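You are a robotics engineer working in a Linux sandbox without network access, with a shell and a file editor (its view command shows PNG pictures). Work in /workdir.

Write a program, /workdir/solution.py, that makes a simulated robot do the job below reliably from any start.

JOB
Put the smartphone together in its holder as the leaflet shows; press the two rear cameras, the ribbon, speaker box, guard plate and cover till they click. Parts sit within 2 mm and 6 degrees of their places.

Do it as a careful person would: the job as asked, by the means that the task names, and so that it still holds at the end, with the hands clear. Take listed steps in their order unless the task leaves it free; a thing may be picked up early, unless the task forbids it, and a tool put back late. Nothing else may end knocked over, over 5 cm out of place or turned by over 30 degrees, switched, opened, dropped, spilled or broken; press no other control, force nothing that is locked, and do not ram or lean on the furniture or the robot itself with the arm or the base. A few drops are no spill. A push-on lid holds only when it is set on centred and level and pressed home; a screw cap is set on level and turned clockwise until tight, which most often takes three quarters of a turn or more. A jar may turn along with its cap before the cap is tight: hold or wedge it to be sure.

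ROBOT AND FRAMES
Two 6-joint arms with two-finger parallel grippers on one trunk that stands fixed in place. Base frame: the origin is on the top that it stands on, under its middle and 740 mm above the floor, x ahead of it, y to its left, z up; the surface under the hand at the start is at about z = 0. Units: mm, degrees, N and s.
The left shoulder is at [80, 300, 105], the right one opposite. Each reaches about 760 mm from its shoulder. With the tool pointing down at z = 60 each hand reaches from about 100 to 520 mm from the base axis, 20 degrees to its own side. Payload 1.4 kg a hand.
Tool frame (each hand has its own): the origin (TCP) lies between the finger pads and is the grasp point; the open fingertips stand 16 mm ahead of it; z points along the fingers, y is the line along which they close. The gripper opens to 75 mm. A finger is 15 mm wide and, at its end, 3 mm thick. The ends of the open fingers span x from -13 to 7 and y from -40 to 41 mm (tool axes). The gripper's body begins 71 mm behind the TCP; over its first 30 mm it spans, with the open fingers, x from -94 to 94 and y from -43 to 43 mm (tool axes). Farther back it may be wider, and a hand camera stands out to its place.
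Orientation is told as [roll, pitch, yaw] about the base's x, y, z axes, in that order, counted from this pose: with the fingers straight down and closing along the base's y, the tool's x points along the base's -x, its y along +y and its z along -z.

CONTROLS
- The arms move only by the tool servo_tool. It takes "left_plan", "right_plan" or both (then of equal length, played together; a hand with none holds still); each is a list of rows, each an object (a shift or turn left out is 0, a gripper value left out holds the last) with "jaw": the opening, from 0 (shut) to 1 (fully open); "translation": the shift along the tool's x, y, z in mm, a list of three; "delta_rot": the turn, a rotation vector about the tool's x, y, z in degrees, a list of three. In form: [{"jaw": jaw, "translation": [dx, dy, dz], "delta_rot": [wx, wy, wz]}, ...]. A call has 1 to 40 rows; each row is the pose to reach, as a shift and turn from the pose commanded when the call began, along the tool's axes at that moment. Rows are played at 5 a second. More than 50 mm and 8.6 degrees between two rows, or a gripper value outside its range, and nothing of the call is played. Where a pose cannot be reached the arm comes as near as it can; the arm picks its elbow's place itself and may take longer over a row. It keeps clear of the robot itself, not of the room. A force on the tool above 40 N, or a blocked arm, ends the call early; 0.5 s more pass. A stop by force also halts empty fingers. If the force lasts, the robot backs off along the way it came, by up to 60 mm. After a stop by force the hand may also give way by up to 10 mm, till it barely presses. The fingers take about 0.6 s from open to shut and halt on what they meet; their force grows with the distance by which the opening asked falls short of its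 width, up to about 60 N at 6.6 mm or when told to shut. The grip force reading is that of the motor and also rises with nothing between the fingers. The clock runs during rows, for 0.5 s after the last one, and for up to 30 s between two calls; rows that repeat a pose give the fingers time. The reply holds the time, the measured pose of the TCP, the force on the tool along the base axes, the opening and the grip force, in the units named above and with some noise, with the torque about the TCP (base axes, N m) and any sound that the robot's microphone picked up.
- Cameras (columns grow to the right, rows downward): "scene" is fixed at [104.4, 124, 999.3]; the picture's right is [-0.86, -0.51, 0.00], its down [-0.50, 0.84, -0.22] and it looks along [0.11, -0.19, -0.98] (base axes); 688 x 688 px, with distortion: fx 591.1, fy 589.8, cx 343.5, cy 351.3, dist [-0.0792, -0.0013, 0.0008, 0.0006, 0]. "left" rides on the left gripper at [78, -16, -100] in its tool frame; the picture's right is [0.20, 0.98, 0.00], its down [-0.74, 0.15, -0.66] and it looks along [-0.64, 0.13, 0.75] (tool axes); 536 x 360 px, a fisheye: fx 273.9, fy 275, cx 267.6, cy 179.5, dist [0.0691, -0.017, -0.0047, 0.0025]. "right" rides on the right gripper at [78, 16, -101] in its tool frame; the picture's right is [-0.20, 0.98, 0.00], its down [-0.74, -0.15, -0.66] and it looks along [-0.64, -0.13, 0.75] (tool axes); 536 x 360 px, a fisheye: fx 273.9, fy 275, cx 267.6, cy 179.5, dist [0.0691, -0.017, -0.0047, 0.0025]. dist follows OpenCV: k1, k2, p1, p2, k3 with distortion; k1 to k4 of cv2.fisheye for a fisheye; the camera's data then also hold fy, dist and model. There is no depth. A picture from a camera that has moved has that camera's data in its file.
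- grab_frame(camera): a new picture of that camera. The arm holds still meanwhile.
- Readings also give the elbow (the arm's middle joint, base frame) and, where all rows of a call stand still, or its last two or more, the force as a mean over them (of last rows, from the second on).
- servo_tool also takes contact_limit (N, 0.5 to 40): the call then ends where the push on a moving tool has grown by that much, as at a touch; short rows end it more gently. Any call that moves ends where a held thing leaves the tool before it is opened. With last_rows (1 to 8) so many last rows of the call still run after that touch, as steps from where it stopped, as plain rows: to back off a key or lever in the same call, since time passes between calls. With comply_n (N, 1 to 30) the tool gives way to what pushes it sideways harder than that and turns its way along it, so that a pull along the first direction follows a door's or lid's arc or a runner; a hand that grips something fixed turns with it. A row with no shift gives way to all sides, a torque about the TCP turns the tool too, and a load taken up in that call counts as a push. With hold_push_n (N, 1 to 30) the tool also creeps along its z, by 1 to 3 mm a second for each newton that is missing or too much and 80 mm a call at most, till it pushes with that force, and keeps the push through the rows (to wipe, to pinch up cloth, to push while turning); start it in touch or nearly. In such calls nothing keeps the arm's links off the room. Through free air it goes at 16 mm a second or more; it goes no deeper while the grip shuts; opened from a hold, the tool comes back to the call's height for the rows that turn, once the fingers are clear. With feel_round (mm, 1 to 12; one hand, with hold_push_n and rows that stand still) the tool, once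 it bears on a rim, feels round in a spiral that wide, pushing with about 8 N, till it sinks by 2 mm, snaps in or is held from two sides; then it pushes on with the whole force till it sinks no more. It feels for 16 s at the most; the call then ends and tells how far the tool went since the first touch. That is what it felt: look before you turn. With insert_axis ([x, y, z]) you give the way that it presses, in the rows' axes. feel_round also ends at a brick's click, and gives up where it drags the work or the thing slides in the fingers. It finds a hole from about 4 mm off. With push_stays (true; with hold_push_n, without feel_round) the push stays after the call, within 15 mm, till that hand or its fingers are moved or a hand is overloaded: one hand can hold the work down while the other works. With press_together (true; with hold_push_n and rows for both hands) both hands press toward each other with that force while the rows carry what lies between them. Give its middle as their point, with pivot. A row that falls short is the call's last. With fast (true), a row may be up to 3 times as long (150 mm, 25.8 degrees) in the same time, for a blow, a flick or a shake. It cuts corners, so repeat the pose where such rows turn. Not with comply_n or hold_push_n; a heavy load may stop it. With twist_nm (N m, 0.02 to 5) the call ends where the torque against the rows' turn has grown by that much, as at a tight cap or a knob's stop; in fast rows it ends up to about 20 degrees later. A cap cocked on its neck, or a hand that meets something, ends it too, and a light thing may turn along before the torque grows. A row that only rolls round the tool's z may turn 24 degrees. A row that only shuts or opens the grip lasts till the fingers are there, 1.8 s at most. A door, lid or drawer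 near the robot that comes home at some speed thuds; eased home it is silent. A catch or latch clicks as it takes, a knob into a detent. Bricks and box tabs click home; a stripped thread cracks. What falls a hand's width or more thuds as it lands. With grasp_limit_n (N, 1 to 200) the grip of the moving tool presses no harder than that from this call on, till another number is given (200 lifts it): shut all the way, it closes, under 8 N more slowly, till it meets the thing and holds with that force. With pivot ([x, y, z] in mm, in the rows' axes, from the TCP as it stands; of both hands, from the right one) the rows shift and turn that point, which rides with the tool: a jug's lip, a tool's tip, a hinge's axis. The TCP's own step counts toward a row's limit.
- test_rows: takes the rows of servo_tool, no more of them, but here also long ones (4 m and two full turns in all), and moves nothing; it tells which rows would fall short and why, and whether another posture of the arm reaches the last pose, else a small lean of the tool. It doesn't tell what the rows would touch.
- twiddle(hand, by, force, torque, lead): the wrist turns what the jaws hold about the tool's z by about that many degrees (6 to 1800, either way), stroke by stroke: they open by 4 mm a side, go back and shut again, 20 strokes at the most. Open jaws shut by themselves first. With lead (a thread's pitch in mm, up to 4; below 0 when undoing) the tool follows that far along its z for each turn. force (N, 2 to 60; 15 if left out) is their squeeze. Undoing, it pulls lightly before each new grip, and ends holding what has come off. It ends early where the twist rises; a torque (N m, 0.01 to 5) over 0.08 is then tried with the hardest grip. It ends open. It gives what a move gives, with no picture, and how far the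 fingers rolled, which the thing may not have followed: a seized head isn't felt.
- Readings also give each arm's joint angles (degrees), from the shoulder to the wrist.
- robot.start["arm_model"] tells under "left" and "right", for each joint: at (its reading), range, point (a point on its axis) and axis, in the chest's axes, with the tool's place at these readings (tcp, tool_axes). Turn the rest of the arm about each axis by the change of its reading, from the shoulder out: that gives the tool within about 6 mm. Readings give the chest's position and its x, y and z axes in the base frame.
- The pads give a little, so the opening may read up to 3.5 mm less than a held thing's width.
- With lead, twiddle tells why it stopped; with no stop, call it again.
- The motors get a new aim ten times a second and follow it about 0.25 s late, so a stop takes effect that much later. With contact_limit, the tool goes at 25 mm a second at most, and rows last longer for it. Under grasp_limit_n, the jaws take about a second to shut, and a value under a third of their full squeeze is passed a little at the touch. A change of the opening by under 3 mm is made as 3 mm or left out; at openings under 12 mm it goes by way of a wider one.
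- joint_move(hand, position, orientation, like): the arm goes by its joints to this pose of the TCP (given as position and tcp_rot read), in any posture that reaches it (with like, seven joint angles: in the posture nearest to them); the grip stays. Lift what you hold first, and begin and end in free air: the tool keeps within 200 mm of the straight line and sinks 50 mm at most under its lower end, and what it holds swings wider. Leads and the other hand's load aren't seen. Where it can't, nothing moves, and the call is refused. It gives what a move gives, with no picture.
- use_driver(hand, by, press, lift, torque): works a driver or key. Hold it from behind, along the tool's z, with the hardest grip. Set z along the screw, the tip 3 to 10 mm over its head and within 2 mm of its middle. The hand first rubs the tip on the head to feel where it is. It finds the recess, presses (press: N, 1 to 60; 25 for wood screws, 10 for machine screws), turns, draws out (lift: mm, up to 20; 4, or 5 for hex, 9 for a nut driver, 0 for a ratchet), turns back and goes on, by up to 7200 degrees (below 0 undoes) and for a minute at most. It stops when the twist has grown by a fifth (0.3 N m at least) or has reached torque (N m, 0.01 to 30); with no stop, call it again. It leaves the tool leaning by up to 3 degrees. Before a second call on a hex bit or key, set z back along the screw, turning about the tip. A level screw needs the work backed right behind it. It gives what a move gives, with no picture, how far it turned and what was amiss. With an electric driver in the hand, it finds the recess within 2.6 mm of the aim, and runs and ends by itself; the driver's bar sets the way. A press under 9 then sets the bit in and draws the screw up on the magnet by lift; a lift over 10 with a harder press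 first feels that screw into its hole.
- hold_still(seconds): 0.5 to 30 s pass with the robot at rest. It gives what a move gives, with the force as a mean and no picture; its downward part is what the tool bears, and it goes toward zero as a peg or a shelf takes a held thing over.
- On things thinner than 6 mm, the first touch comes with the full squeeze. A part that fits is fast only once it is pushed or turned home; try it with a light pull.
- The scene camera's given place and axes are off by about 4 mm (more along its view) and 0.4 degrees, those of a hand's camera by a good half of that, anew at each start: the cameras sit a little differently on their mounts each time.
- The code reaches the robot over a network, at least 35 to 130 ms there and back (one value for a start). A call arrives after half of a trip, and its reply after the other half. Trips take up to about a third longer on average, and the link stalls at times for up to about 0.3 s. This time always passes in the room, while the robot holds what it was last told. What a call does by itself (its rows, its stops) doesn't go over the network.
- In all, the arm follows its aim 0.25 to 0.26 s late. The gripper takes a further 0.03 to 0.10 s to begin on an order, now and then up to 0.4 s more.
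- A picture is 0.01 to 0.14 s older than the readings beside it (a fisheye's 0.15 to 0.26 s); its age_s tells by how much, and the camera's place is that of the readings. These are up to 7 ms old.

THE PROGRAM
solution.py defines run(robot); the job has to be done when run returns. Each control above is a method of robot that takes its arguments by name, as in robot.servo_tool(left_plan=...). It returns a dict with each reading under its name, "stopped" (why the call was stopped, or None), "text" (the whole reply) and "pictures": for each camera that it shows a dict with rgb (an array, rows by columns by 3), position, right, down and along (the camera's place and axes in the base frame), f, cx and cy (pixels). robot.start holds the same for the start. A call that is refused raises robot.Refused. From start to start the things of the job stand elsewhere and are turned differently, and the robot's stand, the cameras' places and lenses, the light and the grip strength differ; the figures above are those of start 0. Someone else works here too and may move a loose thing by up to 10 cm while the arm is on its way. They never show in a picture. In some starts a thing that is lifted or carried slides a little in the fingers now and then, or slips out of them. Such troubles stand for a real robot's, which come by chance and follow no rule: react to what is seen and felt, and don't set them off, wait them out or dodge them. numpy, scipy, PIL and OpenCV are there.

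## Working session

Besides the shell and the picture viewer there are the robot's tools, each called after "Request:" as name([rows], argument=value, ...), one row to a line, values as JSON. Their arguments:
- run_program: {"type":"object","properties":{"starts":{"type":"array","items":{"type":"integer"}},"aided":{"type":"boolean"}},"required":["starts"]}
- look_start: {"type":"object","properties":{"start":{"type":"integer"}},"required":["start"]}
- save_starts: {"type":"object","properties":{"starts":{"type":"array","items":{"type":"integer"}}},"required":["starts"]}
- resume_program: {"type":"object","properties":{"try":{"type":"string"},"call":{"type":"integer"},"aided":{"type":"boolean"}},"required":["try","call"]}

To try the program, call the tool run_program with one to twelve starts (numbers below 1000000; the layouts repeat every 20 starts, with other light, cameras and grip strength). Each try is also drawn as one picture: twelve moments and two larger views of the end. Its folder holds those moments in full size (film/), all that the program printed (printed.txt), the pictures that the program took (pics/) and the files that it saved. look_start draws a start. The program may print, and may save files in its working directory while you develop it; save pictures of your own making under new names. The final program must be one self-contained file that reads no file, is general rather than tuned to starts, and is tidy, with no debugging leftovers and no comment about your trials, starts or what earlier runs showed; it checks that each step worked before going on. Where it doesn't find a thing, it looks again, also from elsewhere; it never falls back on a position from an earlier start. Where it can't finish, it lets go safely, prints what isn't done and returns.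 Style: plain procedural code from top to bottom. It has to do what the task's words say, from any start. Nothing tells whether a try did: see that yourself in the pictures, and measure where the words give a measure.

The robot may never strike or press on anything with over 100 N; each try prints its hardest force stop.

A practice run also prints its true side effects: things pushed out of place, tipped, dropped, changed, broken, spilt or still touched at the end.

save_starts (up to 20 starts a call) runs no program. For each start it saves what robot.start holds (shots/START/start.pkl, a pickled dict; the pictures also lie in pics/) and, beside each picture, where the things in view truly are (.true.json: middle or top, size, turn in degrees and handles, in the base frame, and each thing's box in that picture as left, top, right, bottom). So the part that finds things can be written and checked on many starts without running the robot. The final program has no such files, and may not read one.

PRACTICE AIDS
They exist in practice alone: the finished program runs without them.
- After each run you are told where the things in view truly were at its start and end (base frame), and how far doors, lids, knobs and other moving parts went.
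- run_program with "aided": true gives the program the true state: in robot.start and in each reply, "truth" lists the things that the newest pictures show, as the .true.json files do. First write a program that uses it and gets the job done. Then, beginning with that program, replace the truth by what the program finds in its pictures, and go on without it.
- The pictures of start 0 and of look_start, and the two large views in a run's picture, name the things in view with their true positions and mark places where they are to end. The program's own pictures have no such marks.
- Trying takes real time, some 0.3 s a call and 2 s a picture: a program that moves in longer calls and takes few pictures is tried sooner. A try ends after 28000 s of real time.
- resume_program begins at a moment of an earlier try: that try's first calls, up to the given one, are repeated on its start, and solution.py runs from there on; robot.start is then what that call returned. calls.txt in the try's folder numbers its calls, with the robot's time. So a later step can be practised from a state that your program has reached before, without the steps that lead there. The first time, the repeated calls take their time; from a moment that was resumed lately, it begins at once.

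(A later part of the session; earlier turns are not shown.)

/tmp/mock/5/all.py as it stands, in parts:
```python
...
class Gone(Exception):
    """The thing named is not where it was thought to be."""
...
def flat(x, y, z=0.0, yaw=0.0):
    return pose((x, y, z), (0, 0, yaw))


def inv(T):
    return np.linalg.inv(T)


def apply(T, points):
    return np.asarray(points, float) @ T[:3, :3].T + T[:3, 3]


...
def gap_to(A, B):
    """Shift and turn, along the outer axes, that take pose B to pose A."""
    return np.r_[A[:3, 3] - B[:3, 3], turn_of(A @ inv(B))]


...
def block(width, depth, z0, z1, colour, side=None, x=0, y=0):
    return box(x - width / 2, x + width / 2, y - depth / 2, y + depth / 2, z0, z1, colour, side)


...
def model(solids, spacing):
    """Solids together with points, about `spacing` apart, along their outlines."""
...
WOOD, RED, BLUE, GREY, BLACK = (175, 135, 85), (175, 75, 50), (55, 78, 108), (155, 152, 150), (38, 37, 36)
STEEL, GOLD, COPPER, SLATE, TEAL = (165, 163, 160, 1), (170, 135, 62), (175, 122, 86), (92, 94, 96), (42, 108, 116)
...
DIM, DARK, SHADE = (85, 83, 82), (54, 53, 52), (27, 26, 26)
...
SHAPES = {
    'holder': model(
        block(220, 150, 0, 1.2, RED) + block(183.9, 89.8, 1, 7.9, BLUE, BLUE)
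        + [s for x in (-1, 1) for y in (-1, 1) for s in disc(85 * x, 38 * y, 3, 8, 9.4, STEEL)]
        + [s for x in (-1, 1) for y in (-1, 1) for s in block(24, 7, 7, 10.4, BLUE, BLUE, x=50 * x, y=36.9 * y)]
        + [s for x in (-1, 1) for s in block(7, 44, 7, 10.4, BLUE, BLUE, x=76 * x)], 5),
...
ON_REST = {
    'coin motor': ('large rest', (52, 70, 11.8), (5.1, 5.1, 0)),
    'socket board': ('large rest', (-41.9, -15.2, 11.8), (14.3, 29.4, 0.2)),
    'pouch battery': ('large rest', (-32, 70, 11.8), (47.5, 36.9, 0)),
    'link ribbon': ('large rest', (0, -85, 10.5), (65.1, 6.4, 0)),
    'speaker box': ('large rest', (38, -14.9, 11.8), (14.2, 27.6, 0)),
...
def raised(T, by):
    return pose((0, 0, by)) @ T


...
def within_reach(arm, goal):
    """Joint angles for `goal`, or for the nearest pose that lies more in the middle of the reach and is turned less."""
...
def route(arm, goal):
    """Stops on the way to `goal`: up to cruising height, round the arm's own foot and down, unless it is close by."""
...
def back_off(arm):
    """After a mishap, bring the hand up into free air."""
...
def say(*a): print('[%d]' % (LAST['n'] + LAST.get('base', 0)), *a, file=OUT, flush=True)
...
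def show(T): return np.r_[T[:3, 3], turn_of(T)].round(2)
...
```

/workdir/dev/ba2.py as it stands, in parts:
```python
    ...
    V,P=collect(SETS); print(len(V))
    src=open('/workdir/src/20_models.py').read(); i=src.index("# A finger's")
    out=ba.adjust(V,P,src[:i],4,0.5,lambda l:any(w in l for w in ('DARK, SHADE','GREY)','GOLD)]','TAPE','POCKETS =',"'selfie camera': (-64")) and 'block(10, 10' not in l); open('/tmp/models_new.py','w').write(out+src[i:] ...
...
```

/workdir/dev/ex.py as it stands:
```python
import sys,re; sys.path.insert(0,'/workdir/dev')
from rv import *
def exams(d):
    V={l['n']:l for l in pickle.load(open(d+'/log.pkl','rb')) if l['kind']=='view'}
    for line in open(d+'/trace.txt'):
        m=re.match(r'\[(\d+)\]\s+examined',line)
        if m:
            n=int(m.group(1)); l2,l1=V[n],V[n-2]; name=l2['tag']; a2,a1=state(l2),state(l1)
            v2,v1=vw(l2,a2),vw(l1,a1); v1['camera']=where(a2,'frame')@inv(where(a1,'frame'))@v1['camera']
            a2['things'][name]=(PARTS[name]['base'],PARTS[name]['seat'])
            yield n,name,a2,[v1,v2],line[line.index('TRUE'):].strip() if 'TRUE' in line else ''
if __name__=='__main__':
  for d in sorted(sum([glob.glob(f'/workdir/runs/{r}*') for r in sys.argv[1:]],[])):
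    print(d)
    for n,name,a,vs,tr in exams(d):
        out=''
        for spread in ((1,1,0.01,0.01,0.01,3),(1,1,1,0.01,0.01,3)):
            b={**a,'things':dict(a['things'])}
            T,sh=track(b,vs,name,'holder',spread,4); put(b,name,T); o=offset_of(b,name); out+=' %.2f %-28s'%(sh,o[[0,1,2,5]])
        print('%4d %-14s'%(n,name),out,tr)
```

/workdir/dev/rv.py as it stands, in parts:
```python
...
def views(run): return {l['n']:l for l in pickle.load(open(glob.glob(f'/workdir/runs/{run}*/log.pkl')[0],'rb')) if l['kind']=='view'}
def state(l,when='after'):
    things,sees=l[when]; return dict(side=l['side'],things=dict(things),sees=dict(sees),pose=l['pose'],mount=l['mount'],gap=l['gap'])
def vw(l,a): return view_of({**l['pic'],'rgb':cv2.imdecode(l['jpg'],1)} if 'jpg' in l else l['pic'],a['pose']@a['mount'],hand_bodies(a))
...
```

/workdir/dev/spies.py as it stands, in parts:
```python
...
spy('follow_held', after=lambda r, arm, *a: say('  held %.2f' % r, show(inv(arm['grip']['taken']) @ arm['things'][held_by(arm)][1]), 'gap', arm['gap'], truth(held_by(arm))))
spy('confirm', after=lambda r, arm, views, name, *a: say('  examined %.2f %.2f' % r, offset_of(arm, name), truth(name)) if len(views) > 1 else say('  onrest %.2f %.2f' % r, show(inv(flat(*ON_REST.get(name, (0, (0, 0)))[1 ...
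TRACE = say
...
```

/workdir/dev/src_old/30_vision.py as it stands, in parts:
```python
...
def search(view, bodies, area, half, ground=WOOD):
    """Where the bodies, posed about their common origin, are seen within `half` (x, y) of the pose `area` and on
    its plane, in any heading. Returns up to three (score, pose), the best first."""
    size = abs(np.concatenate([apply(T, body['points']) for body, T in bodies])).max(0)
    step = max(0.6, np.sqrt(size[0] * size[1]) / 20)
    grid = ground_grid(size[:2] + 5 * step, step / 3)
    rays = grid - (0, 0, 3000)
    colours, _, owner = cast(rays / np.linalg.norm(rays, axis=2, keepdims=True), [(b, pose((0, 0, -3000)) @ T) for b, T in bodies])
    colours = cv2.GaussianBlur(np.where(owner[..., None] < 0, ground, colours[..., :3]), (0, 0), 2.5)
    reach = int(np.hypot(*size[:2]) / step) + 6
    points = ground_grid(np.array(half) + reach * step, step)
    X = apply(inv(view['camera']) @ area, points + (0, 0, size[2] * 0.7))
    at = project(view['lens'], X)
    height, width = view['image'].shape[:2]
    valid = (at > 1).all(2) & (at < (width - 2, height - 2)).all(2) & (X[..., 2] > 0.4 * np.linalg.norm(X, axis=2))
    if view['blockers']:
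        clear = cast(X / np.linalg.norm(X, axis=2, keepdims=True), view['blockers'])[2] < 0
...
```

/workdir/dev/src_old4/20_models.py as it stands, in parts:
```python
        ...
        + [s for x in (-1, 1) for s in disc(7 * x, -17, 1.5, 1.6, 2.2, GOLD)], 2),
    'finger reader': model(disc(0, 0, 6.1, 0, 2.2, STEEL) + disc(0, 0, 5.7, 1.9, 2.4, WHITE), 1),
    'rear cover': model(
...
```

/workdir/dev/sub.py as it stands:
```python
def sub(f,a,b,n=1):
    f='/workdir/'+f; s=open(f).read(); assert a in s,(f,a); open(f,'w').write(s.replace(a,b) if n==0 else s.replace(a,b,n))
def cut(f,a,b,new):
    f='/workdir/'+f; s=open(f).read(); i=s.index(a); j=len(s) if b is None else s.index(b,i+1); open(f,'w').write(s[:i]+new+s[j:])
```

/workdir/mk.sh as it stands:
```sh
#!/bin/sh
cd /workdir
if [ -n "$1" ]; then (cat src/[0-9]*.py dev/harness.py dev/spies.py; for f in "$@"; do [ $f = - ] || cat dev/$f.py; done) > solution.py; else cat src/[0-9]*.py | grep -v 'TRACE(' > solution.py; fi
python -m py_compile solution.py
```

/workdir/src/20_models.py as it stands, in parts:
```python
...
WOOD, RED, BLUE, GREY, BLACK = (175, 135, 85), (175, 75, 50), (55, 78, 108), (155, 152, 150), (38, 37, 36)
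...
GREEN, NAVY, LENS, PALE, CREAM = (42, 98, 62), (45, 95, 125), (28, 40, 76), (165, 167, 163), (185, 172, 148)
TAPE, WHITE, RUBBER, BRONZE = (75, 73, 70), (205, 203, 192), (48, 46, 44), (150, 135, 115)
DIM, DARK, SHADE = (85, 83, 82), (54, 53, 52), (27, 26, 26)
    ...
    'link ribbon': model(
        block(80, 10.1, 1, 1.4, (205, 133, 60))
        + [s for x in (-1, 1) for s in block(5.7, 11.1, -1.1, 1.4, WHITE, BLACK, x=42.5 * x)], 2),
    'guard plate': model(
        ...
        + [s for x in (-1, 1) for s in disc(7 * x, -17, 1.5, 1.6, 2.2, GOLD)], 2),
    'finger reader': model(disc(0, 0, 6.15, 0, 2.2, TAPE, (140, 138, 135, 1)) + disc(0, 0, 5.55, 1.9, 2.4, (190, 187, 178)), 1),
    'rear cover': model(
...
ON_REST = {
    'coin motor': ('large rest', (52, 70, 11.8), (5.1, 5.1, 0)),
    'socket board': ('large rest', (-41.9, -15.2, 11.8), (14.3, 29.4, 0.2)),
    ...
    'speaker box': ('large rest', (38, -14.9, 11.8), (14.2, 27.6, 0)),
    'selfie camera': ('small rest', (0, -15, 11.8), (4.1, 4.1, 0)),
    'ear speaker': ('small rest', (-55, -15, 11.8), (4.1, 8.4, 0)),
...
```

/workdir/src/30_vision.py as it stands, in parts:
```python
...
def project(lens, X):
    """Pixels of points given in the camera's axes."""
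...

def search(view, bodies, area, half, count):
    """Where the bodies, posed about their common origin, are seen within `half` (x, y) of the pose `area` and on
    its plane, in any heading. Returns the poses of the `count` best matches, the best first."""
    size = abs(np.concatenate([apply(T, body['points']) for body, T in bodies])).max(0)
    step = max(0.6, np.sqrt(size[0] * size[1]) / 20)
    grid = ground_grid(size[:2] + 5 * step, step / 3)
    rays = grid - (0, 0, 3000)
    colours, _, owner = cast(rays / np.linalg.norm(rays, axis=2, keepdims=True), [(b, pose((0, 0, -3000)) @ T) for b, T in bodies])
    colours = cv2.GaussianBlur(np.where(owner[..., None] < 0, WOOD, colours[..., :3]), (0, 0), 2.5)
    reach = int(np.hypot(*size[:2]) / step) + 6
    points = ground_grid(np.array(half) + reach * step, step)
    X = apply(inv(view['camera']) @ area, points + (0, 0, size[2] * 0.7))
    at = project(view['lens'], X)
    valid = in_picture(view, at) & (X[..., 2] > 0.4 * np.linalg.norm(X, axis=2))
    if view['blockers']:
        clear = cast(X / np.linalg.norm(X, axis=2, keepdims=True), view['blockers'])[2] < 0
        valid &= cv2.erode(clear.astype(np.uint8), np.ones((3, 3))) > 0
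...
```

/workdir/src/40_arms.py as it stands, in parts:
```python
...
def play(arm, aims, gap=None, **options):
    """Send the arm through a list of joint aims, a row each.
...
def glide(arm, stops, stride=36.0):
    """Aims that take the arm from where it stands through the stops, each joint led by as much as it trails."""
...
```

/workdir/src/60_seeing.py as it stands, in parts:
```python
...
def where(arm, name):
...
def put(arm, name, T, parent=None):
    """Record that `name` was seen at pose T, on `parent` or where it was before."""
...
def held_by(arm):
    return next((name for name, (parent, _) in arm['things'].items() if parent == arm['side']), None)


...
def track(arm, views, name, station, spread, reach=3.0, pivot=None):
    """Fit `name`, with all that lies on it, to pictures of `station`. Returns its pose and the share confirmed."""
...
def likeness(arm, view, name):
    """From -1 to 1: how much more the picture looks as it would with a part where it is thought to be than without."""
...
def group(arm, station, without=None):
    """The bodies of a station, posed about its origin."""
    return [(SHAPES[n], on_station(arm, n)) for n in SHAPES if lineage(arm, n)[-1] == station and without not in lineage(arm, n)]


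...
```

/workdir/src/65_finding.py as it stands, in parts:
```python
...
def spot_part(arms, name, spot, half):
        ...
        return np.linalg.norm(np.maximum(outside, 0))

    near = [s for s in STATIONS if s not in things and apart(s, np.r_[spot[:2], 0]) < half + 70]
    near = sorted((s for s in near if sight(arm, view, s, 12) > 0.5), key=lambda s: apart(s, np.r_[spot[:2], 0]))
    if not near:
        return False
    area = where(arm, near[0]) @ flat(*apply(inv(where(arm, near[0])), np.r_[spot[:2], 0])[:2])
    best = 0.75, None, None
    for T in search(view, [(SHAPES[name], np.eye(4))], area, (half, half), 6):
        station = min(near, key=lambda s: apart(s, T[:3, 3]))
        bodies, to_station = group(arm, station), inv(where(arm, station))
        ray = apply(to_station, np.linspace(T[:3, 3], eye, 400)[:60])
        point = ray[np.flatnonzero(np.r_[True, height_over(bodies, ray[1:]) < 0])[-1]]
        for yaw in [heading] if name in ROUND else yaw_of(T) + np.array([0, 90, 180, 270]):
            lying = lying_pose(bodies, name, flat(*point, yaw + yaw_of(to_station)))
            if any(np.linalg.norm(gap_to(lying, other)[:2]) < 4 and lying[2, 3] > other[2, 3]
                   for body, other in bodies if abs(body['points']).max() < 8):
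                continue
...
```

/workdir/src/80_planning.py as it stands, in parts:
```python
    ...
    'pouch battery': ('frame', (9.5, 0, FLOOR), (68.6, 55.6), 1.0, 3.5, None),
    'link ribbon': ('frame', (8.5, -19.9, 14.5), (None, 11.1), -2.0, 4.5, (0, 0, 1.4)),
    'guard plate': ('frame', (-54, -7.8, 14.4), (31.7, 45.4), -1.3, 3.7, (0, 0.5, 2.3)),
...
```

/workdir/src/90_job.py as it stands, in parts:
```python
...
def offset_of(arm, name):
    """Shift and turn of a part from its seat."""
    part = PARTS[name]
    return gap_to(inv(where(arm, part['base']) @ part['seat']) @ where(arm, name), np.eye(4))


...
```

View /tmp/v.png

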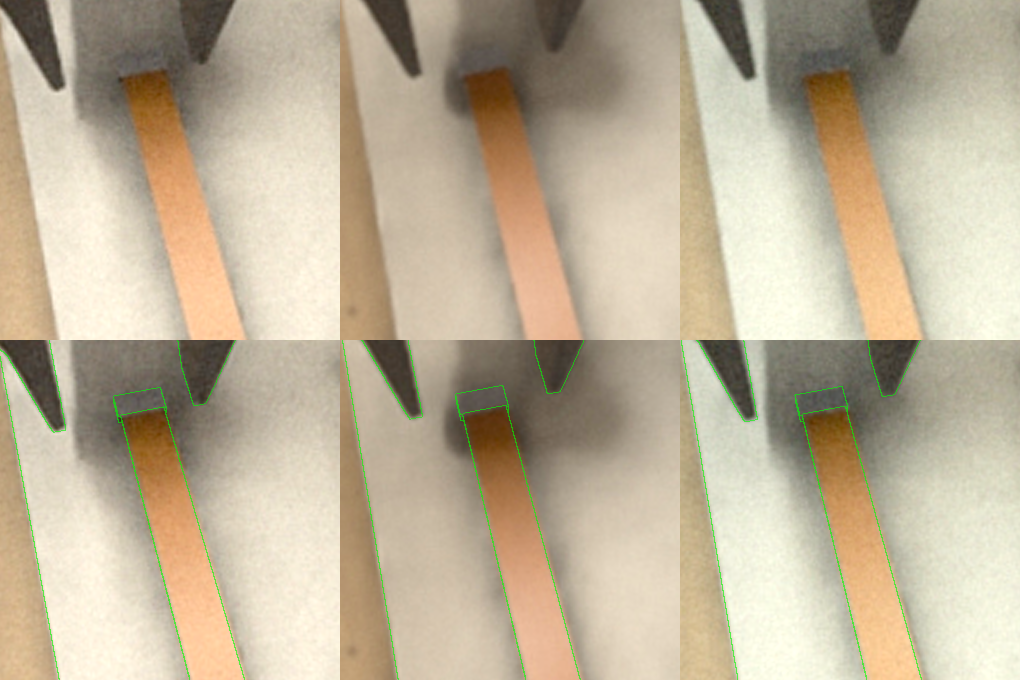

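```bash
cd /workdir && cat > /tmp/e.py <<'EOF'
import sys,re; sys.path.insert(0,'/workdir/dev')
from rv import *
from ex import exams
name='link ribbon'; C=[]; E=[]
for d in sorted(glob.glob('/workdir/runs/033*')):
    V=views(d.split('/')[-1]); t=open(d+'/trace.txt').read(); b=t[t.index('== link'):]
    n=int(re.search(r'\[(\d+)\]\s+(onrest|!! confirm)',b).group(1)); a=state(V[n]); a['things'][name]=('large rest',flat(*ON_REST[name][1])); C.append((a,vw(V[n],a)))
    E+=[(a,vs) for n,nm,a,vs,tr in exams(d) if nm==name and 'z [15' in tr]
for col,strip in [(STEEL,(215,150,90,1)),(STEEL,(225,155,90,1)),(STEEL,(225,165,110,1)),(STEEL,(240,170,105))]:
    SHAPES[name]=model(block(80,10.1,1,1.4,strip)+[s for x in (-1,1) for s in block(5.7,11.1,-1.1,1.4,col,BLACK,x=42.5*x)],2); O=[]; P=[]
    for a,v in C:
        a={**a,'things':dict(a['things'])}; T0=where(a,name); T,sh=track(a,[v],name,'large rest',(1,1,.01,.01,.01,3),6); put(a,name,T); O.append(np.r_[sh,likeness(a,v,name),gap_to(inv(T0)@T,np.eye(4))[[0,1,5]]])
    for a,vs in E:
        a={**a,'things':dict(a['things'])}; put(a,name,raised(where(a,name),1.3)); T,sh=track(a,vs,name,'holder',(1,1,.25,.5,.5,3),4); put(a,name,T); P.append(np.r_[sh,np.mean([likeness(a,v,name) for v in vs]),offset_of(a,name)[[0,1,5]]])
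    print(col,strip)
    for O in (np.array(O),np.array(P)): print('   min',O[:,:2].min(0).round(2),'mean',O.mean(0).round(2),'sd',O[:,2:].std(0).round(2))
EOF
python /tmp/e.py
```

```text
(165, 163, 160, 1) (215, 150, 90, 1)
   min [0.7 0.2] mean [ 0.87  0.44 -0.04  0.05  0.06] sd [0.19 0.06 0.05]
   min [0.83 0.43] mean [ 0.92  0.49 -0.01 -0.06 -0.07] sd [0.2  0.15 0.46]
(165, 163, 160, 1) (225, 155, 90, 1)
   min [0.71 0.17] mean [ 0.86  0.44 -0.05  0.06  0.06] sd [0.16 0.06 0.05]
   min [0.66 0.45] mean [ 0.78  0.5  -0.01 -0.07 -0.07] sd [0.2  0.15 0.46]
(165, 163, 160, 1) (225, 165, 110, 1)
   min [0.62 0.25] mean [ 0.79  0.36 -0.17  0.06  0.05] sd [0.25 0.06 0.07]
   min [0.39 0.34] mean [ 0.46  0.42 -0.01 -0.08 -0.05] sd [0.2  0.16 0.45]
(165, 163, 160, 1) (240, 170, 105)
   min [0.4 0.2] mean [ 0.6   0.41 -0.03  0.05  0.01] sd [0.23 0.06 0.04]
   min [0.88 0.4 ] mean [ 0.92  0.46 -0.01 -0.04 -0.09] sd [0.2  0.15 0.47]
```

```bash
cd /workdir && python - <<'EOF'
import sys; sys.path.insert(0,'dev')
from sub import *
sub('src/20_models.py',"1.4, (205, 133, 60))","1.4, (215, 150, 90, 1))")
sub('src/20_models.py',"-1.1, 1.4, WHITE, BLACK","-1.1, 1.4, STEEL, BLACK")
sub('src/20_models.py',"TAPE, WHITE, RUBBER, BRONZE = (75, 73, 70), (205, 203, 192),","TAPE, WHITE, RUBBER, BRONZE = (75, 73, 70), (190, 187, 178),")
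sub('src/20_models.py',"1.9, 2.4, (190, 187, 178))","1.9, 2.4, WHITE)")
f='src/30_vision.py'
sub(f,"def search(view, bodies, area, half, count):","def search(view, bodies, area, half, count, ground=WOOD):")
sub(f,"np.where(owner[..., None] < 0, WOOD, colours[..., :3])","np.where(owner[..., None] < 0, ground, colours[..., :3])")
EOF
cat > /tmp/e.py <<'EOF'
import sys,re; sys.path.insert(0,'/workdir/dev')
from rv import *
V=views('033_start306'); name='finger reader'
for n in sorted(V):
    if n<=522: continue
    a=state(V[n]); v=vw(V[n],a); R=where(a,'small rest'); P=apply(R,ON_REST[name][1]); at=project(v['lens'],apply(inv(v['camera']),P)); d=np.linalg.norm(P[:2]-a['pose'][:2,3])
    if d>75: continue
    area=R@flat(*apply(inv(R),a['pose'][:3,3])[:2]); out=''
    for g in (WOOD,PALE,(140,140,138)):
        C=search(v,[(SHAPES[name],np.eye(4))],area,(70,70),12,g); D=[np.linalg.norm(T[:2,3]-P[:2]) for T in C]; out+=' rank %d (%.0f)'%(np.argmin(D),min(D))
    print(n,at.round(),round(d),out)
    a['things'][name]=('small rest',flat(*ON_REST[name][1]))
    for reach in (7,12):
        b={**a,'things':dict(a['things'])}; T,sh=track(b,[v],name,'small rest',(2,2,.7,3,3,6),reach); put(b,name,T); print('     nominal',reach,'%.2f %.2f'%(sh,likeness(b,v,name)),show(b['things'][name][1]))
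EOF
python /tmp/e.py
```

```text
528 [242.  80.] 26  rank 3 (26) rank 0 (2) rank 0 (3)
     nominal 7 1.00 0.48 [ 56.53 -16.21  12.63   3.96   1.31  -0.07]
     nominal 12 1.00 0.48 [ 56.5  -16.2   12.61   4.16   1.16  -0.09]
532 [356.  96.] 60  rank 4 (36) rank 1 (3) rank 0 (3)
     nominal 7 0.57 0.44 [ 55.96 -16.43  12.02   3.2    4.16  -0.02]
     nominal 12 0.57 0.44 [ 55.98 -16.43  12.06   3.05   4.23  -0.05]
546 [291.  47.] 43  rank 10 (25) rank 1 (1) rank 0 (1)
     nominal 7 0.63 0.45 [ 56.61 -16.41  12.41   1.92   2.56  -0.04]
     nominal 12 0.65 0.46 [ 56.63 -16.41  12.39   1.87   2.14  -0.05]
```

```bash
cd /workdir && python - <<'EOF'
import sys; sys.path.insert(0,'dev')
from sub import *
f='src/65_finding.py'
sub(f,"    for T in search(view, [(SHAPES[name], np.eye(4))], area, (half, half), 6):\n","    for T in (T for ground in (WOOD, GREY, DIM) for T in search(view, [(SHAPES[name], np.eye(4))], area, (half, half), 4, ground)):\n")
EOF
cat > dev/t6.py <<'EOF'
# every part is let fall once on its way
DROPPED = set(); _travel = travel; _install6 = install
def travel(arm, goal, gap=None):
    name = held_by(arm)
    if name and name not in DROPPED and name != 'rear cover':
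        DROPPED.add(name); rng = LAST.setdefault('rng', np.random.default_rng(int(abs(arm['pose'][0, 3]) * 100)))
        aims = glide(arm, route(arm, goal) + [within_reach(arm, goal)]); k = int(rng.integers(3, max(4, len(aims) - 1)))
        play(arm, aims[:k - 2]); play(arm, aims[k - 2:k + 2], min(75, arm['grip']['width'] + 3)); say('  DROPPED at', arm['pose'][:3, 3], k, len(aims))
        raise Gone(name)
    return _travel(arm, goal, gap)
def install(arms, name):
    if not _install6(arms, name):
        say('   truth', LAST['truth'].get(name)); arms[0]['things'].pop(name, None)
        for arm in arms: back_off(arm); arm['sees'][name] = flat(900, 900)
        if name == 'guard plate': return False
    return name != 'finger reader'
EOF
./mk.sh t6; python dev/mock.py 2 only:ribbon,finger,coin slip:finger; tail -22 /tmp/mock/2/trace.txt | cut -c1-150
```

```text
   mock: landed finger reader [ 290.12  202.84    0.      0.      0.   -100.18]
The phone is put together.
real s 22 cpu 38 calls 122 sim 152.3999999999999
[66]   held 1.00 [-0.07 -0.    0.13  0.53 -0.33  0.33] gap 10.0 
[72]   examined 0.99 0.88 [ 0.03 -0.01  1.28  0.11 -0.07  0.03] 
[72]   press
[78]   touched [ 0.32  0.1  -0.03  0.02 -0.02 -0.03] calls 2
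[79]    >> heard: snap
[81] == finger reader
[81]   plan left (0, 0, 0) guard plate 
[87]   onrest 1.00 0.51 [0.03 0.03 0.  ]
[89]   brought [ 0.11  0.23 -0.09  0.07  0.02  0.04] calls 2
[90]   grasp gap 11.3 12 
[92]   !! play Gone('finger reader')
[92]   LOST finger reader
[100]   examined 0.99 0.88 [-89.31 -10.19 -15.48  -2.41  -1.34 -10.23] 
[100] spot finger reader [290. 203.   0.] ('small rest', array([94.55, 44.84,  0.03, -2.27, -1.63,  6.78]), array([ 289.97,  202.84,   -0.03,   -3.05,
[100]   plan left (0, 0, 0) guard plate touch
[104]   onrest 0.98 0.86 [39.73 59.81  6.78]
[106]   touched [-0.21  0.2   0.23  0.06 -0.    0.04] calls 2
[107]   grasp gap 11.3 12 
[112]   held 0.97 [-0.   -0.05 -0.29  0.12  0.6   0.  ] gap 11.3 
[114]   brought [ 0.2  -0.09  0.18 -0.04 -0.09 -0.  ] calls 2
[114]   held 1.00 [-0.    0.   -0.29  0.29  2.06  0.01] gap 11.3 
[120]   examined 0.96 0.85 [ 0.01  0.04  0.   -0.14  0.19  0.  ] 
```

Request:
run_program(starts=[400,401,409,411,413,415,416,419], aided=true)

```text
start 400: the program ran to its end; ended at 1417 s after 854 calls; force stops 0; side effects: none; picture: runs/034_start400/film.png
truly, at the start (base frame, mm): ear speaker middle [290.0, 238.0, 13.0], turned -92.0 degrees; selfie camera middle [287.0, 183.0, 13.0], turned -92.0 degrees; coin motor middle [391.0, -366.0, 13.0], turned -90.0 degrees; motherboard middle [375.0, 221.0, 12.0], turned -92.0 degrees; socket board middle [306.0, -273.0, 13.0], turned -90.0 degrees; pouch battery middle [391.0, -282.0, 13.0], turned -90.0 degrees; finger reader middle [285.0, 128.0, 12.0], turned -92.0 degrees; large camera middle [224.0, 225.0, 15.0], turned -92.0 degrees; small camera middle [221.0, 150.0, 14.0], turned -92.0 degrees; link ribbon middle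 [236.0, -315.0, 10.0], turned -90.0 degrees; speaker box middle [306.0, -353.0, 12.0], turned -90.0 degrees; guard plate middle [369.0, 141.0, 12.0], turned -92.0 degrees; rear cover middle [433.0, -97.0, 4.0], turned 99.0 degrees; large parts rest middle [321.0, -315.0, 6.0], turned -90.0 degrees; green slim plug middle [395.0, 406.0, 4.0], turned -90.0 degrees; small parts rest middle [302.0, 182.0, 6.0], turned -92.0 degrees
truly, at the end (base frame, mm): ear speaker middle [304.0, 181.0, 6.0], turned -91.0 degrees; motherboard middle [293.0, 4.0, 13.0], turned -90.0 degrees; socket board middle [285.0, -97.0, 13.0], turned -90.0 degrees; pouch battery middle [292.0, -50.0, 13.0], turned -90.0 degrees; finger reader middle [293.0, 11.0, 17.0], turned -92.0 degrees; large camera middle [316.0, 23.0, 15.0], turned -87.0 degrees; small camera middle [316.0, 8.0, 15.0], turned -88.0 degrees; link ribbon middle [273.0, -48.0, 15.0], turned -91.0 degrees; speaker box middle [302.0, -98.0, 16.0], turned -90.0 degrees; guard plate middle [285.0, 14.0, 16.0], turned -90.0 degrees; rear cover middle [433.0, -97.0, 4.0], turned 99.0 degrees; green dock lead middle [290.0, 425.0, 2.0]; yellow dock lead middle [290.0, 514.0, 2.0]; black dock lead middle [290.0, 601.0, 2.0]; green wide plug middle [394.0, 446.0, 4.0], turned -90.0 degrees; yellow round plug middle [397.0, 494.0, 5.0], turned -90.0 degrees
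Not in place: finger reader, rear cover
real s 2273 cpu 188 calls 854 sim 1417.3

start 401: the program ran to its end; ended at 1488 s after 916 calls; force stops 0; side effects: none; picture: runs/034_start401/film.png
truly, at the start (base frame, mm): ear speaker middle [305.0, 261.0, 13.0], turned -92.0 degrees; selfie camera middle [303.0, 206.0, 13.0], turned -92.0 degrees; coin motor middle [381.0, -345.0, 13.0], turned -88.0 degrees; motherboard middle [390.0, 245.0, 12.0], turned -92.0 degrees; socket board middle [292.0, -254.0, 13.0], turned -88.0 degrees; pouch battery middle [378.0, -261.0, 13.0], turned -88.0 degrees; finger reader middle [301.0, 151.0, 12.0], turned -92.0 degrees; large camera middle [239.0, 249.0, 15.0], turned -92.0 degrees; small camera middle [236.0, 174.0, 14.0], turned -92.0 degrees; link ribbon middle [224.0, -299.0, 10.0], turned -88.0 degrees; speaker box middle [295.0, -334.0, 12.0], turned -88.0 degrees; guard plate middle [384.0, 165.0, 12.0], turned -92.0 degrees; rear cover middle [462.0, -71.0, 4.0], turned 100.0 degrees; large parts rest middle [309.0, -296.0, 6.0], turned -88.0 degrees; green slim plug middle [395.0, 406.0, 4.0], turned -90.0 degrees; small parts rest middle [318.0, 205.0, 6.0], turned -92.0 degrees
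truly, at the end (base frame, mm): ear speaker middle [231.0, 197.0, 6.0], turned -89.0 degrees; motherboard middle [293.0, 3.0, 13.0], turned -91.0 degrees; socket board middle [286.0, -98.0, 13.0], turned -89.0 degrees; pouch battery middle [293.0, -49.0, 13.0], turned -90.0 degrees; finger reader middle [293.0, 10.0, 17.0], turned -89.0 degrees; large camera middle [316.0, 22.0, 15.0], turned -90.0 degrees; small camera middle [316.0, 8.0, 15.0], turned -93.0 degrees; link ribbon middle [214.0, -300.0, 5.0], turned -88.0 degrees; speaker box middle [303.0, -98.0, 16.0], turned -90.0 degrees; guard plate middle [285.0, 14.0, 16.0], turned -90.0 degrees; rear cover middle [462.0, -71.0, 4.0], turned 100.0 degrees; yellow dock lead middle [290.0, 514.0, 2.0]; green dock lead middle [290.0, 425.0, 2.0]; black dock lead middle [290.0, 601.0, 2.0]; large parts rest middle [309.0, -296.0, 6.0], turned -88.0 degrees; yellow round plug middle [397.0, 494.0, 5.0], turned -90.0 degrees
Not in place: finger reader, rear cover
real s 2305 cpu 207 calls 916 sim 1488.0

start 409: the program ran to its end; ended at 1769 s after 892 calls; force stops 0; side effects: none; picture: runs/034_start409/film.png
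truly, at the start (base frame, mm): ear speaker middle [276.0, 248.0, 13.0], turned -75.0 degrees; selfie camera middle [290.0, 194.0, 13.0], turned -75.0 degrees; coin motor middle [389.0, -344.0, 13.0], turned -87.0 degrees; motherboard middle [363.0, 257.0, 12.0], turned -75.0 degrees; socket board middle [298.0, -255.0, 13.0], turned -87.0 degrees; pouch battery middle [384.0, -260.0, 13.0], turned -87.0 degrees; finger reader middle [304.0, 141.0, 12.0], turned -75.0 degrees; large camera middle [217.0, 217.0, 15.0], turned -75.0 degrees; small camera middle [236.0, 144.0, 14.0], turned -75.0 degrees; link ribbon middle [231.0, -301.0, 10.0], turned -87.0 degrees; speaker box middle [303.0, -335.0, 12.0], turned -87.0 degrees; guard plate middle [380.0, 179.0, 12.0], turned -75.0 degrees; rear cover middle [441.0, -83.0, 4.0], turned -85.0 degrees; large parts rest middle [316.0, -296.0, 6.0], turned -87.0 degrees; green slim plug middle [395.0, 406.0, 4.0], turned -90.0 degrees; small parts rest middle [305.0, 198.0, 6.0], turned -75.0 degrees
truly, at the end (base frame, mm): ear speaker middle [286.0, 25.0, 13.0], turned -92.0 degrees; selfie camera middle [301.0, 25.0, 13.0], turned -91.0 degrees; coin motor middle [317.0, -98.0, 13.0], turned -91.0 degrees; motherboard middle [358.0, 143.0, 5.0], turned -85.0 degrees; socket board middle [286.0, -98.0, 13.0], turned -90.0 degrees; pouch battery middle [293.0, -49.0, 13.0], turned -90.0 degrees; finger reader middle [304.0, 141.0, 12.0], turned -75.0 degrees; large camera middle [316.0, 23.0, 15.0], turned -90.0 degrees; small camera middle [316.0, 8.0, 16.0], turned -89.0 degrees; link ribbon middle [273.0, -48.0, 15.0], turned -90.0 degrees; speaker box middle [303.0, -335.0, 12.0], turned -87.0 degrees; guard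 plate middle [386.0, 151.0, 6.0], turned 97.0 degrees; rear cover middle [441.0, -83.0, 4.0], turned -85.0 degrees; green dock lead middle [290.0, 425.0, 2.0]; yellow dock lead middle [290.0, 514.0, 2.0]; large parts rest middle [316.0, -296.0, 6.0], turned -87.0 degrees
Not in place: guard plate, speaker box, finger reader, rear cover
real s 2680 cpu 487 calls 892 sim 1769.2

start 411: the program ran to its end; ended at 1405 s after 869 calls; force stops 0; side effects: none; picture: runs/034_start411/film.png
truly, at the start (base frame, mm): ear speaker middle [291.0, 276.0, 13.0], turned -88.0 degrees; selfie camera middle [293.0, 221.0, 13.0], turned -88.0 degrees; coin motor middle [398.0, -371.0, 13.0], turned -107.0 degrees; motherboard middle [378.0, 266.0, 12.0], turned -88.0 degrees; socket board middle [345.0, -256.0, 13.0], turned -107.0 degrees; pouch battery middle [423.0, -291.0, 13.0], turned -107.0 degrees; finger reader middle [295.0, 166.0, 12.0], turned -88.0 degrees; large camera middle [227.0, 258.0, 15.0], turned -88.0 degrees; small camera middle [230.0, 183.0, 14.0], turned -88.0 degrees; link ribbon middle [266.0, -275.0, 10.0], turned -107.0 degrees; speaker box middle [321.0, -332.0, 12.0], turned -107.0 degrees; guard plate middle [378.0, 186.0, 12.0], turned -88.0 degrees; rear cover middle [436.0, -27.0, 4.0], turned -97.0 degrees; large parts rest middle [347.0, -301.0, 6.0], turned -107.0 degrees; green slim plug middle [395.0, 406.0, 4.0], turned -90.0 degrees; small parts rest middle [308.0, 221.0, 6.0], turned -88.0 degrees
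truly, at the end (base frame, mm): coin motor middle [377.0, -207.0, 2.0], turned -101.0 degrees; motherboard middle [293.0, 3.0, 13.0], turned -90.0 degrees; socket board middle [286.0, -98.0, 13.0], turned -90.0 degrees; pouch battery middle [293.0, -50.0, 13.0], turned -90.0 degrees; finger reader middle [293.0, 9.0, 17.0], turned -88.0 degrees; large camera middle [316.0, 22.0, 15.0], turned -90.0 degrees; small camera middle [316.0, 7.0, 15.0], turned -91.0 degrees; link ribbon middle [273.0, -49.0, 15.0], turned -90.0 degrees; speaker box middle [302.0, -98.0, 16.0], turned -89.0 degrees; guard plate middle [285.0, 14.0, 16.0], turned -89.0 degrees; rear cover middle [436.0, -27.0, 4.0], turned -97.0 degrees; yellow dock lead middle [290.0, 514.0, 2.0]; green dock lead middle [290.0, 425.0, 2.0]; black dock lead middle [290.0, 601.0, 2.0]; green wide plug middle [394.0, 446.0, 4.0], turned -90.0 degrees; yellow round plug middle [397.0, 494.0, 5.0], turned -90.0 degrees
Not in place: finger reader, rear cover
real s 2194 cpu 244 calls 869 sim 1404.9

start 413: the program ran to its end; ended at 1262 s after 772 calls; force stops 0; side effects: none; picture: runs/034_start413/film.png
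truly, at the start (base frame, mm): ear speaker middle [206.0, 16.0, 13.0], turned -66.0 degrees; coin motor middle [199.0, -614.0, 13.0], turned -121.0 degrees; motherboard middle [290.0, 39.0, 12.0], turned -66.0 degrees; socket board middle [176.0, -489.0, 13.0], turned -121.0 degrees; pouch battery middle [243.0, -542.0, 13.0], turned -121.0 degrees; finger reader middle [250.0, -84.0, 12.0], turned -66.0 degrees; large camera middle [152.0, -23.0, 15.0], turned -66.0 degrees; small camera middle [183.0, -92.0, 14.0], turned -66.0 degrees; link ribbon middle [94.0, -488.0, 10.0], turned -121.0 degrees; speaker box middle [134.0, -557.0, 12.0], turned -121.0 degrees; guard plate middle [319.0, -35.0, 12.0], turned -66.0 degrees; rear cover middle [378.0, -268.0, 4.0], turned -93.0 degrees; yellow wide plug middle [344.0, 284.0, 4.0], turned -90.0 degrees; black slim plug middle [345.0, 332.0, 4.0], turned -90.0 degrees; yellow round plug middle [347.0, 244.0, 5.0], turned -90.0 degrees; smartphone leaflet middle [540.0, -319.0, 133.0], turned -88.0 degrees
truly, at the end (base frame, mm): ear speaker middle [264.0, -106.0, 6.0], turned -82.0 degrees; motherboard middle [243.0, -246.0, 13.0], turned -90.0 degrees; socket board middle [236.0, -348.0, 13.0], turned -90.0 degrees; pouch battery middle [243.0, -299.0, 13.0], turned -90.0 degrees; finger reader middle [243.0, -240.0, 17.0], turned -80.0 degrees; large camera middle [266.0, -227.0, 15.0], turned -90.0 degrees; small camera middle [266.0, -242.0, 15.0], turned -91.0 degrees; link ribbon middle [223.0, -298.0, 15.0], turned -90.0 degrees; speaker box middle [252.0, -348.0, 16.0], turned -90.0 degrees; guard plate middle [235.0, -236.0, 16.0], turned -90.0 degrees; rear cover middle [378.0, -268.0, 4.0], turned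 -93.0 degrees; large parts rest middle [167.0, -533.0, 6.0], turned -121.0 degrees; black dock lead middle [240.0, 351.0, 2.0]; black wide plug middle [344.0, 372.0, 4.0], turned -90.0 degrees; smartphone frame middle [243.0, -290.0, 12.0], turned -90.0 degrees; yellow dock lead middle [240.0, 264.0, 2.0]
Not in place: finger reader, rear cover
real s 1980 cpu 150 calls 772 sim 1261.8

start 415: the program ran to its end; ended at 2140 s after 1089 calls; force stops 5, the hardest at 56 N; side effects: none; picture: runs/034_start415/film.png
truly, at the start (base frame, mm): ear speaker middle [352.0, 273.0, 13.0], turned -83.0 degrees; selfie camera middle [358.0, 218.0, 13.0], turned -83.0 degrees; coin motor middle [383.0, -378.0, 13.0], turned -112.0 degrees; motherboard middle [439.0, 270.0, 12.0], turned -83.0 degrees; socket board middle [339.0, -259.0, 13.0], turned -112.0 degrees; pouch battery middle [414.0, -301.0, 13.0], turned -112.0 degrees; finger reader middle [364.0, 164.0, 12.0], turned -83.0 degrees; large camera middle [289.0, 251.0, 15.0], turned -83.0 degrees; small camera middle [298.0, 176.0, 14.0], turned -83.0 degrees; link ribbon middle [258.0, -272.0, 10.0], turned -112.0 degrees; speaker box middle [309.0, -334.0, 12.0], turned -112.0 degrees; guard plate middle [445.0, 190.0, 12.0], turned -83.0 degrees; rear cover middle [419.0, 52.0, 6.0], turned 177.0 degrees; large parts rest middle [337.0, -304.0, 6.0], turned -112.0 degrees; small parts rest middle [373.0, 220.0, 6.0], turned -83.0 degrees; green slim plug middle [395.0, 406.0, 4.0], turned -90.0 degrees
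truly, at the end (base frame, mm): coin motor middle [389.0, -380.0, 9.0], turned -109.0 degrees; motherboard middle [293.0, 3.0, 13.0], turned -89.0 degrees; socket board middle [286.0, -98.0, 13.0], turned -90.0 degrees; pouch battery middle [293.0, -50.0, 13.0], turned -90.0 degrees; finger reader middle [353.0, 126.0, 1.0], turned -25.0 degrees; large camera middle [316.0, 22.0, 15.0], turned -89.0 degrees; small camera middle [316.0, 8.0, 15.0], turned -90.0 degrees; link ribbon middle [273.0, -49.0, 15.0], turned -90.0 degrees; speaker box middle [302.0, -98.0, 16.0], turned -90.0 degrees; guard plate middle [285.0, 14.0, 16.0], turned -90.0 degrees; rear cover middle [419.0, 52.0, 6.0], turned 177.0 degrees; green dock lead middle [290.0, 425.0, 2.0]; yellow dock lead middle [290.0, 514.0, 2.0]; black dock lead middle [290.0, 601.0, 2.0]; green wide plug middle [394.0, 446.0, 4.0], turned -90.0 degrees; yellow round plug middle [397.0, 494.0, 5.0], turned -90.0 degrees
Not in place: finger reader, rear cover
real s 3359 cpu 560 calls 1089 sim 2139.7

start 416: the program ran to its end; ended at 1994 s after 1153 calls; force stops 0; side effects: none; picture: runs/034_start416/film.png
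truly, at the start (base frame, mm): ear speaker middle [305.0, 272.0, 13.0], turned -66.0 degrees; selfie camera middle [328.0, 222.0, 13.0], turned -66.0 degrees; coin motor middle [430.0, -317.0, 13.0], turned -86.0 degrees; motherboard middle [389.0, 296.0, 12.0], turned -66.0 degrees; socket board middle [338.0, -230.0, 13.0], turned -86.0 degrees; pouch battery middle [424.0, -233.0, 13.0], turned -86.0 degrees; finger reader middle [350.0, 172.0, 12.0], turned -66.0 degrees; large camera middle [252.0, 231.0, 15.0], turned -66.0 degrees; small camera middle [283.0, 163.0, 14.0], turned -66.0 degrees; link ribbon middle [272.0, -277.0, 10.0], turned -86.0 degrees; speaker box middle [344.0, -309.0, 12.0], turned -86.0 degrees; guard plate middle [419.0, 221.0, 12.0], turned -66.0 degrees; rear cover middle [446.0, -69.0, 4.0], turned -78.0 degrees; large parts rest middle [357.0, -270.0, 6.0], turned -86.0 degrees; small parts rest middle [341.0, 228.0, 6.0], turned -66.0 degrees; green slim plug middle [395.0, 406.0, 4.0], turned -90.0 degrees
truly, at the end (base frame, mm): motherboard middle [293.0, 3.0, 13.0], turned -90.0 degrees; socket board middle [286.0, -98.0, 13.0], turned -90.0 degrees; pouch battery middle [293.0, -49.0, 13.0], turned -90.0 degrees; finger reader middle [293.0, 10.0, 17.0], turned -74.0 degrees; large camera middle [316.0, 22.0, 15.0], turned -89.0 degrees; small camera middle [316.0, 7.0, 15.0], turned -91.0 degrees; link ribbon middle [273.0, -49.0, 15.0], turned -90.0 degrees; speaker box middle [302.0, -98.0, 16.0], turned 90.0 degrees; guard plate middle [285.0, 14.0, 16.0], turned -90.0 degrees; rear cover middle [446.0, -69.0, 4.0], turned -78.0 degrees; green dock lead middle [290.0, 425.0, 2.0]; yellow dock lead middle [290.0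, 514.0, 2.0]; green wide plug middle [394.0, 446.0, 4.0], turned -90.0 degrees; green slim plug middle [395.0, 406.0, 4.0], turned -90.0 degrees; large parts rest middle [357.0, -271.0, 6.0], turned -86.0 degrees; small parts rest middle [341.0, 228.0, 6.0], turned -66.0 degrees
Not in place: finger reader, rear cover
real s 3066 cpu 378 calls 1153 sim 1993.9

start 419: the program ran to its end; ended at 1416 s after 863 calls; force stops 0; side effects: none; picture: runs/034_start419/film.png
truly, at the start (base frame, mm): ear speaker middle [164.0, 60.0, 13.0], turned -59.0 degrees; coin motor middle [405.0, -504.0, 13.0], turned -80.0 degrees; motherboard middle [244.0, 94.0, 12.0], turned -59.0 degrees; socket board middle [305.0, -426.0, 13.0], turned -80.0 degrees; pouch battery middle [391.0, -421.0, 13.0], turned -80.0 degrees; finger reader middle [221.0, -34.0, 12.0], turned -59.0 degrees; large camera middle [116.0, 13.0, 15.0], turned -59.0 degrees; small camera middle [155.0, -51.0, 14.0], turned -59.0 degrees; link ribbon middle [244.0, -479.0, 10.0], turned -80.0 degrees; speaker box middle [319.0, -505.0, 12.0], turned -80.0 degrees; guard plate middle [283.0, 24.0, 12.0], turned -59.0 degrees; rear cover middle [448.0, -240.0, 4.0], turned -92.0 degrees; yellow round plug middle [397.0, 294.0, 5.0], turned -90.0 degrees; yellow wide plug middle [394.0, 334.0, 4.0], turned -90.0 degrees; green wide plug middle [394.0, 246.0, 4.0], turned -90.0 degrees; green slim plug middle [395.0, 206.0, 4.0], turned -90.0 degrees
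truly, at the end (base frame, mm): ear speaker middle [286.0, -175.0, 13.0], turned -90.0 degrees; selfie camera middle [302.0, -175.0, 13.0], turned -91.0 degrees; motherboard middle [288.0, -13.0, 5.0], turned -69.0 degrees; socket board middle [285.0, -298.0, 13.0], turned -90.0 degrees; pouch battery middle [293.0, -249.0, 13.0], turned -90.0 degrees; finger reader middle [293.0, -191.0, 17.0], turned -73.0 degrees; large camera middle [316.0, -178.0, 15.0], turned -91.0 degrees; small camera middle [316.0, -193.0, 15.0], turned -90.0 degrees; link ribbon middle [273.0, -249.0, 15.0], turned -90.0 degrees; speaker box middle [302.0, -298.0, 16.0], turned -90.0 degrees; guard plate middle [285.0, -186.0, 16.0], turned -90.0 degrees; rear cover middle [448.0, -240.0, 4.0], turned -92.0 degrees; black dock lead middle [290.0, 401.0, 2.0]; large parts rest middle [328.0, -465.0, 6.0], turned -80.0 degrees; yellow dock lead middle [290.0, 314.0, 2.0]; black wide plug middle [394.0, 422.0, 4.0], turned -90.0 degrees
Not in place: finger reader, rear cover
real s 2358 cpu 259 calls 863 sim 1415.8
```

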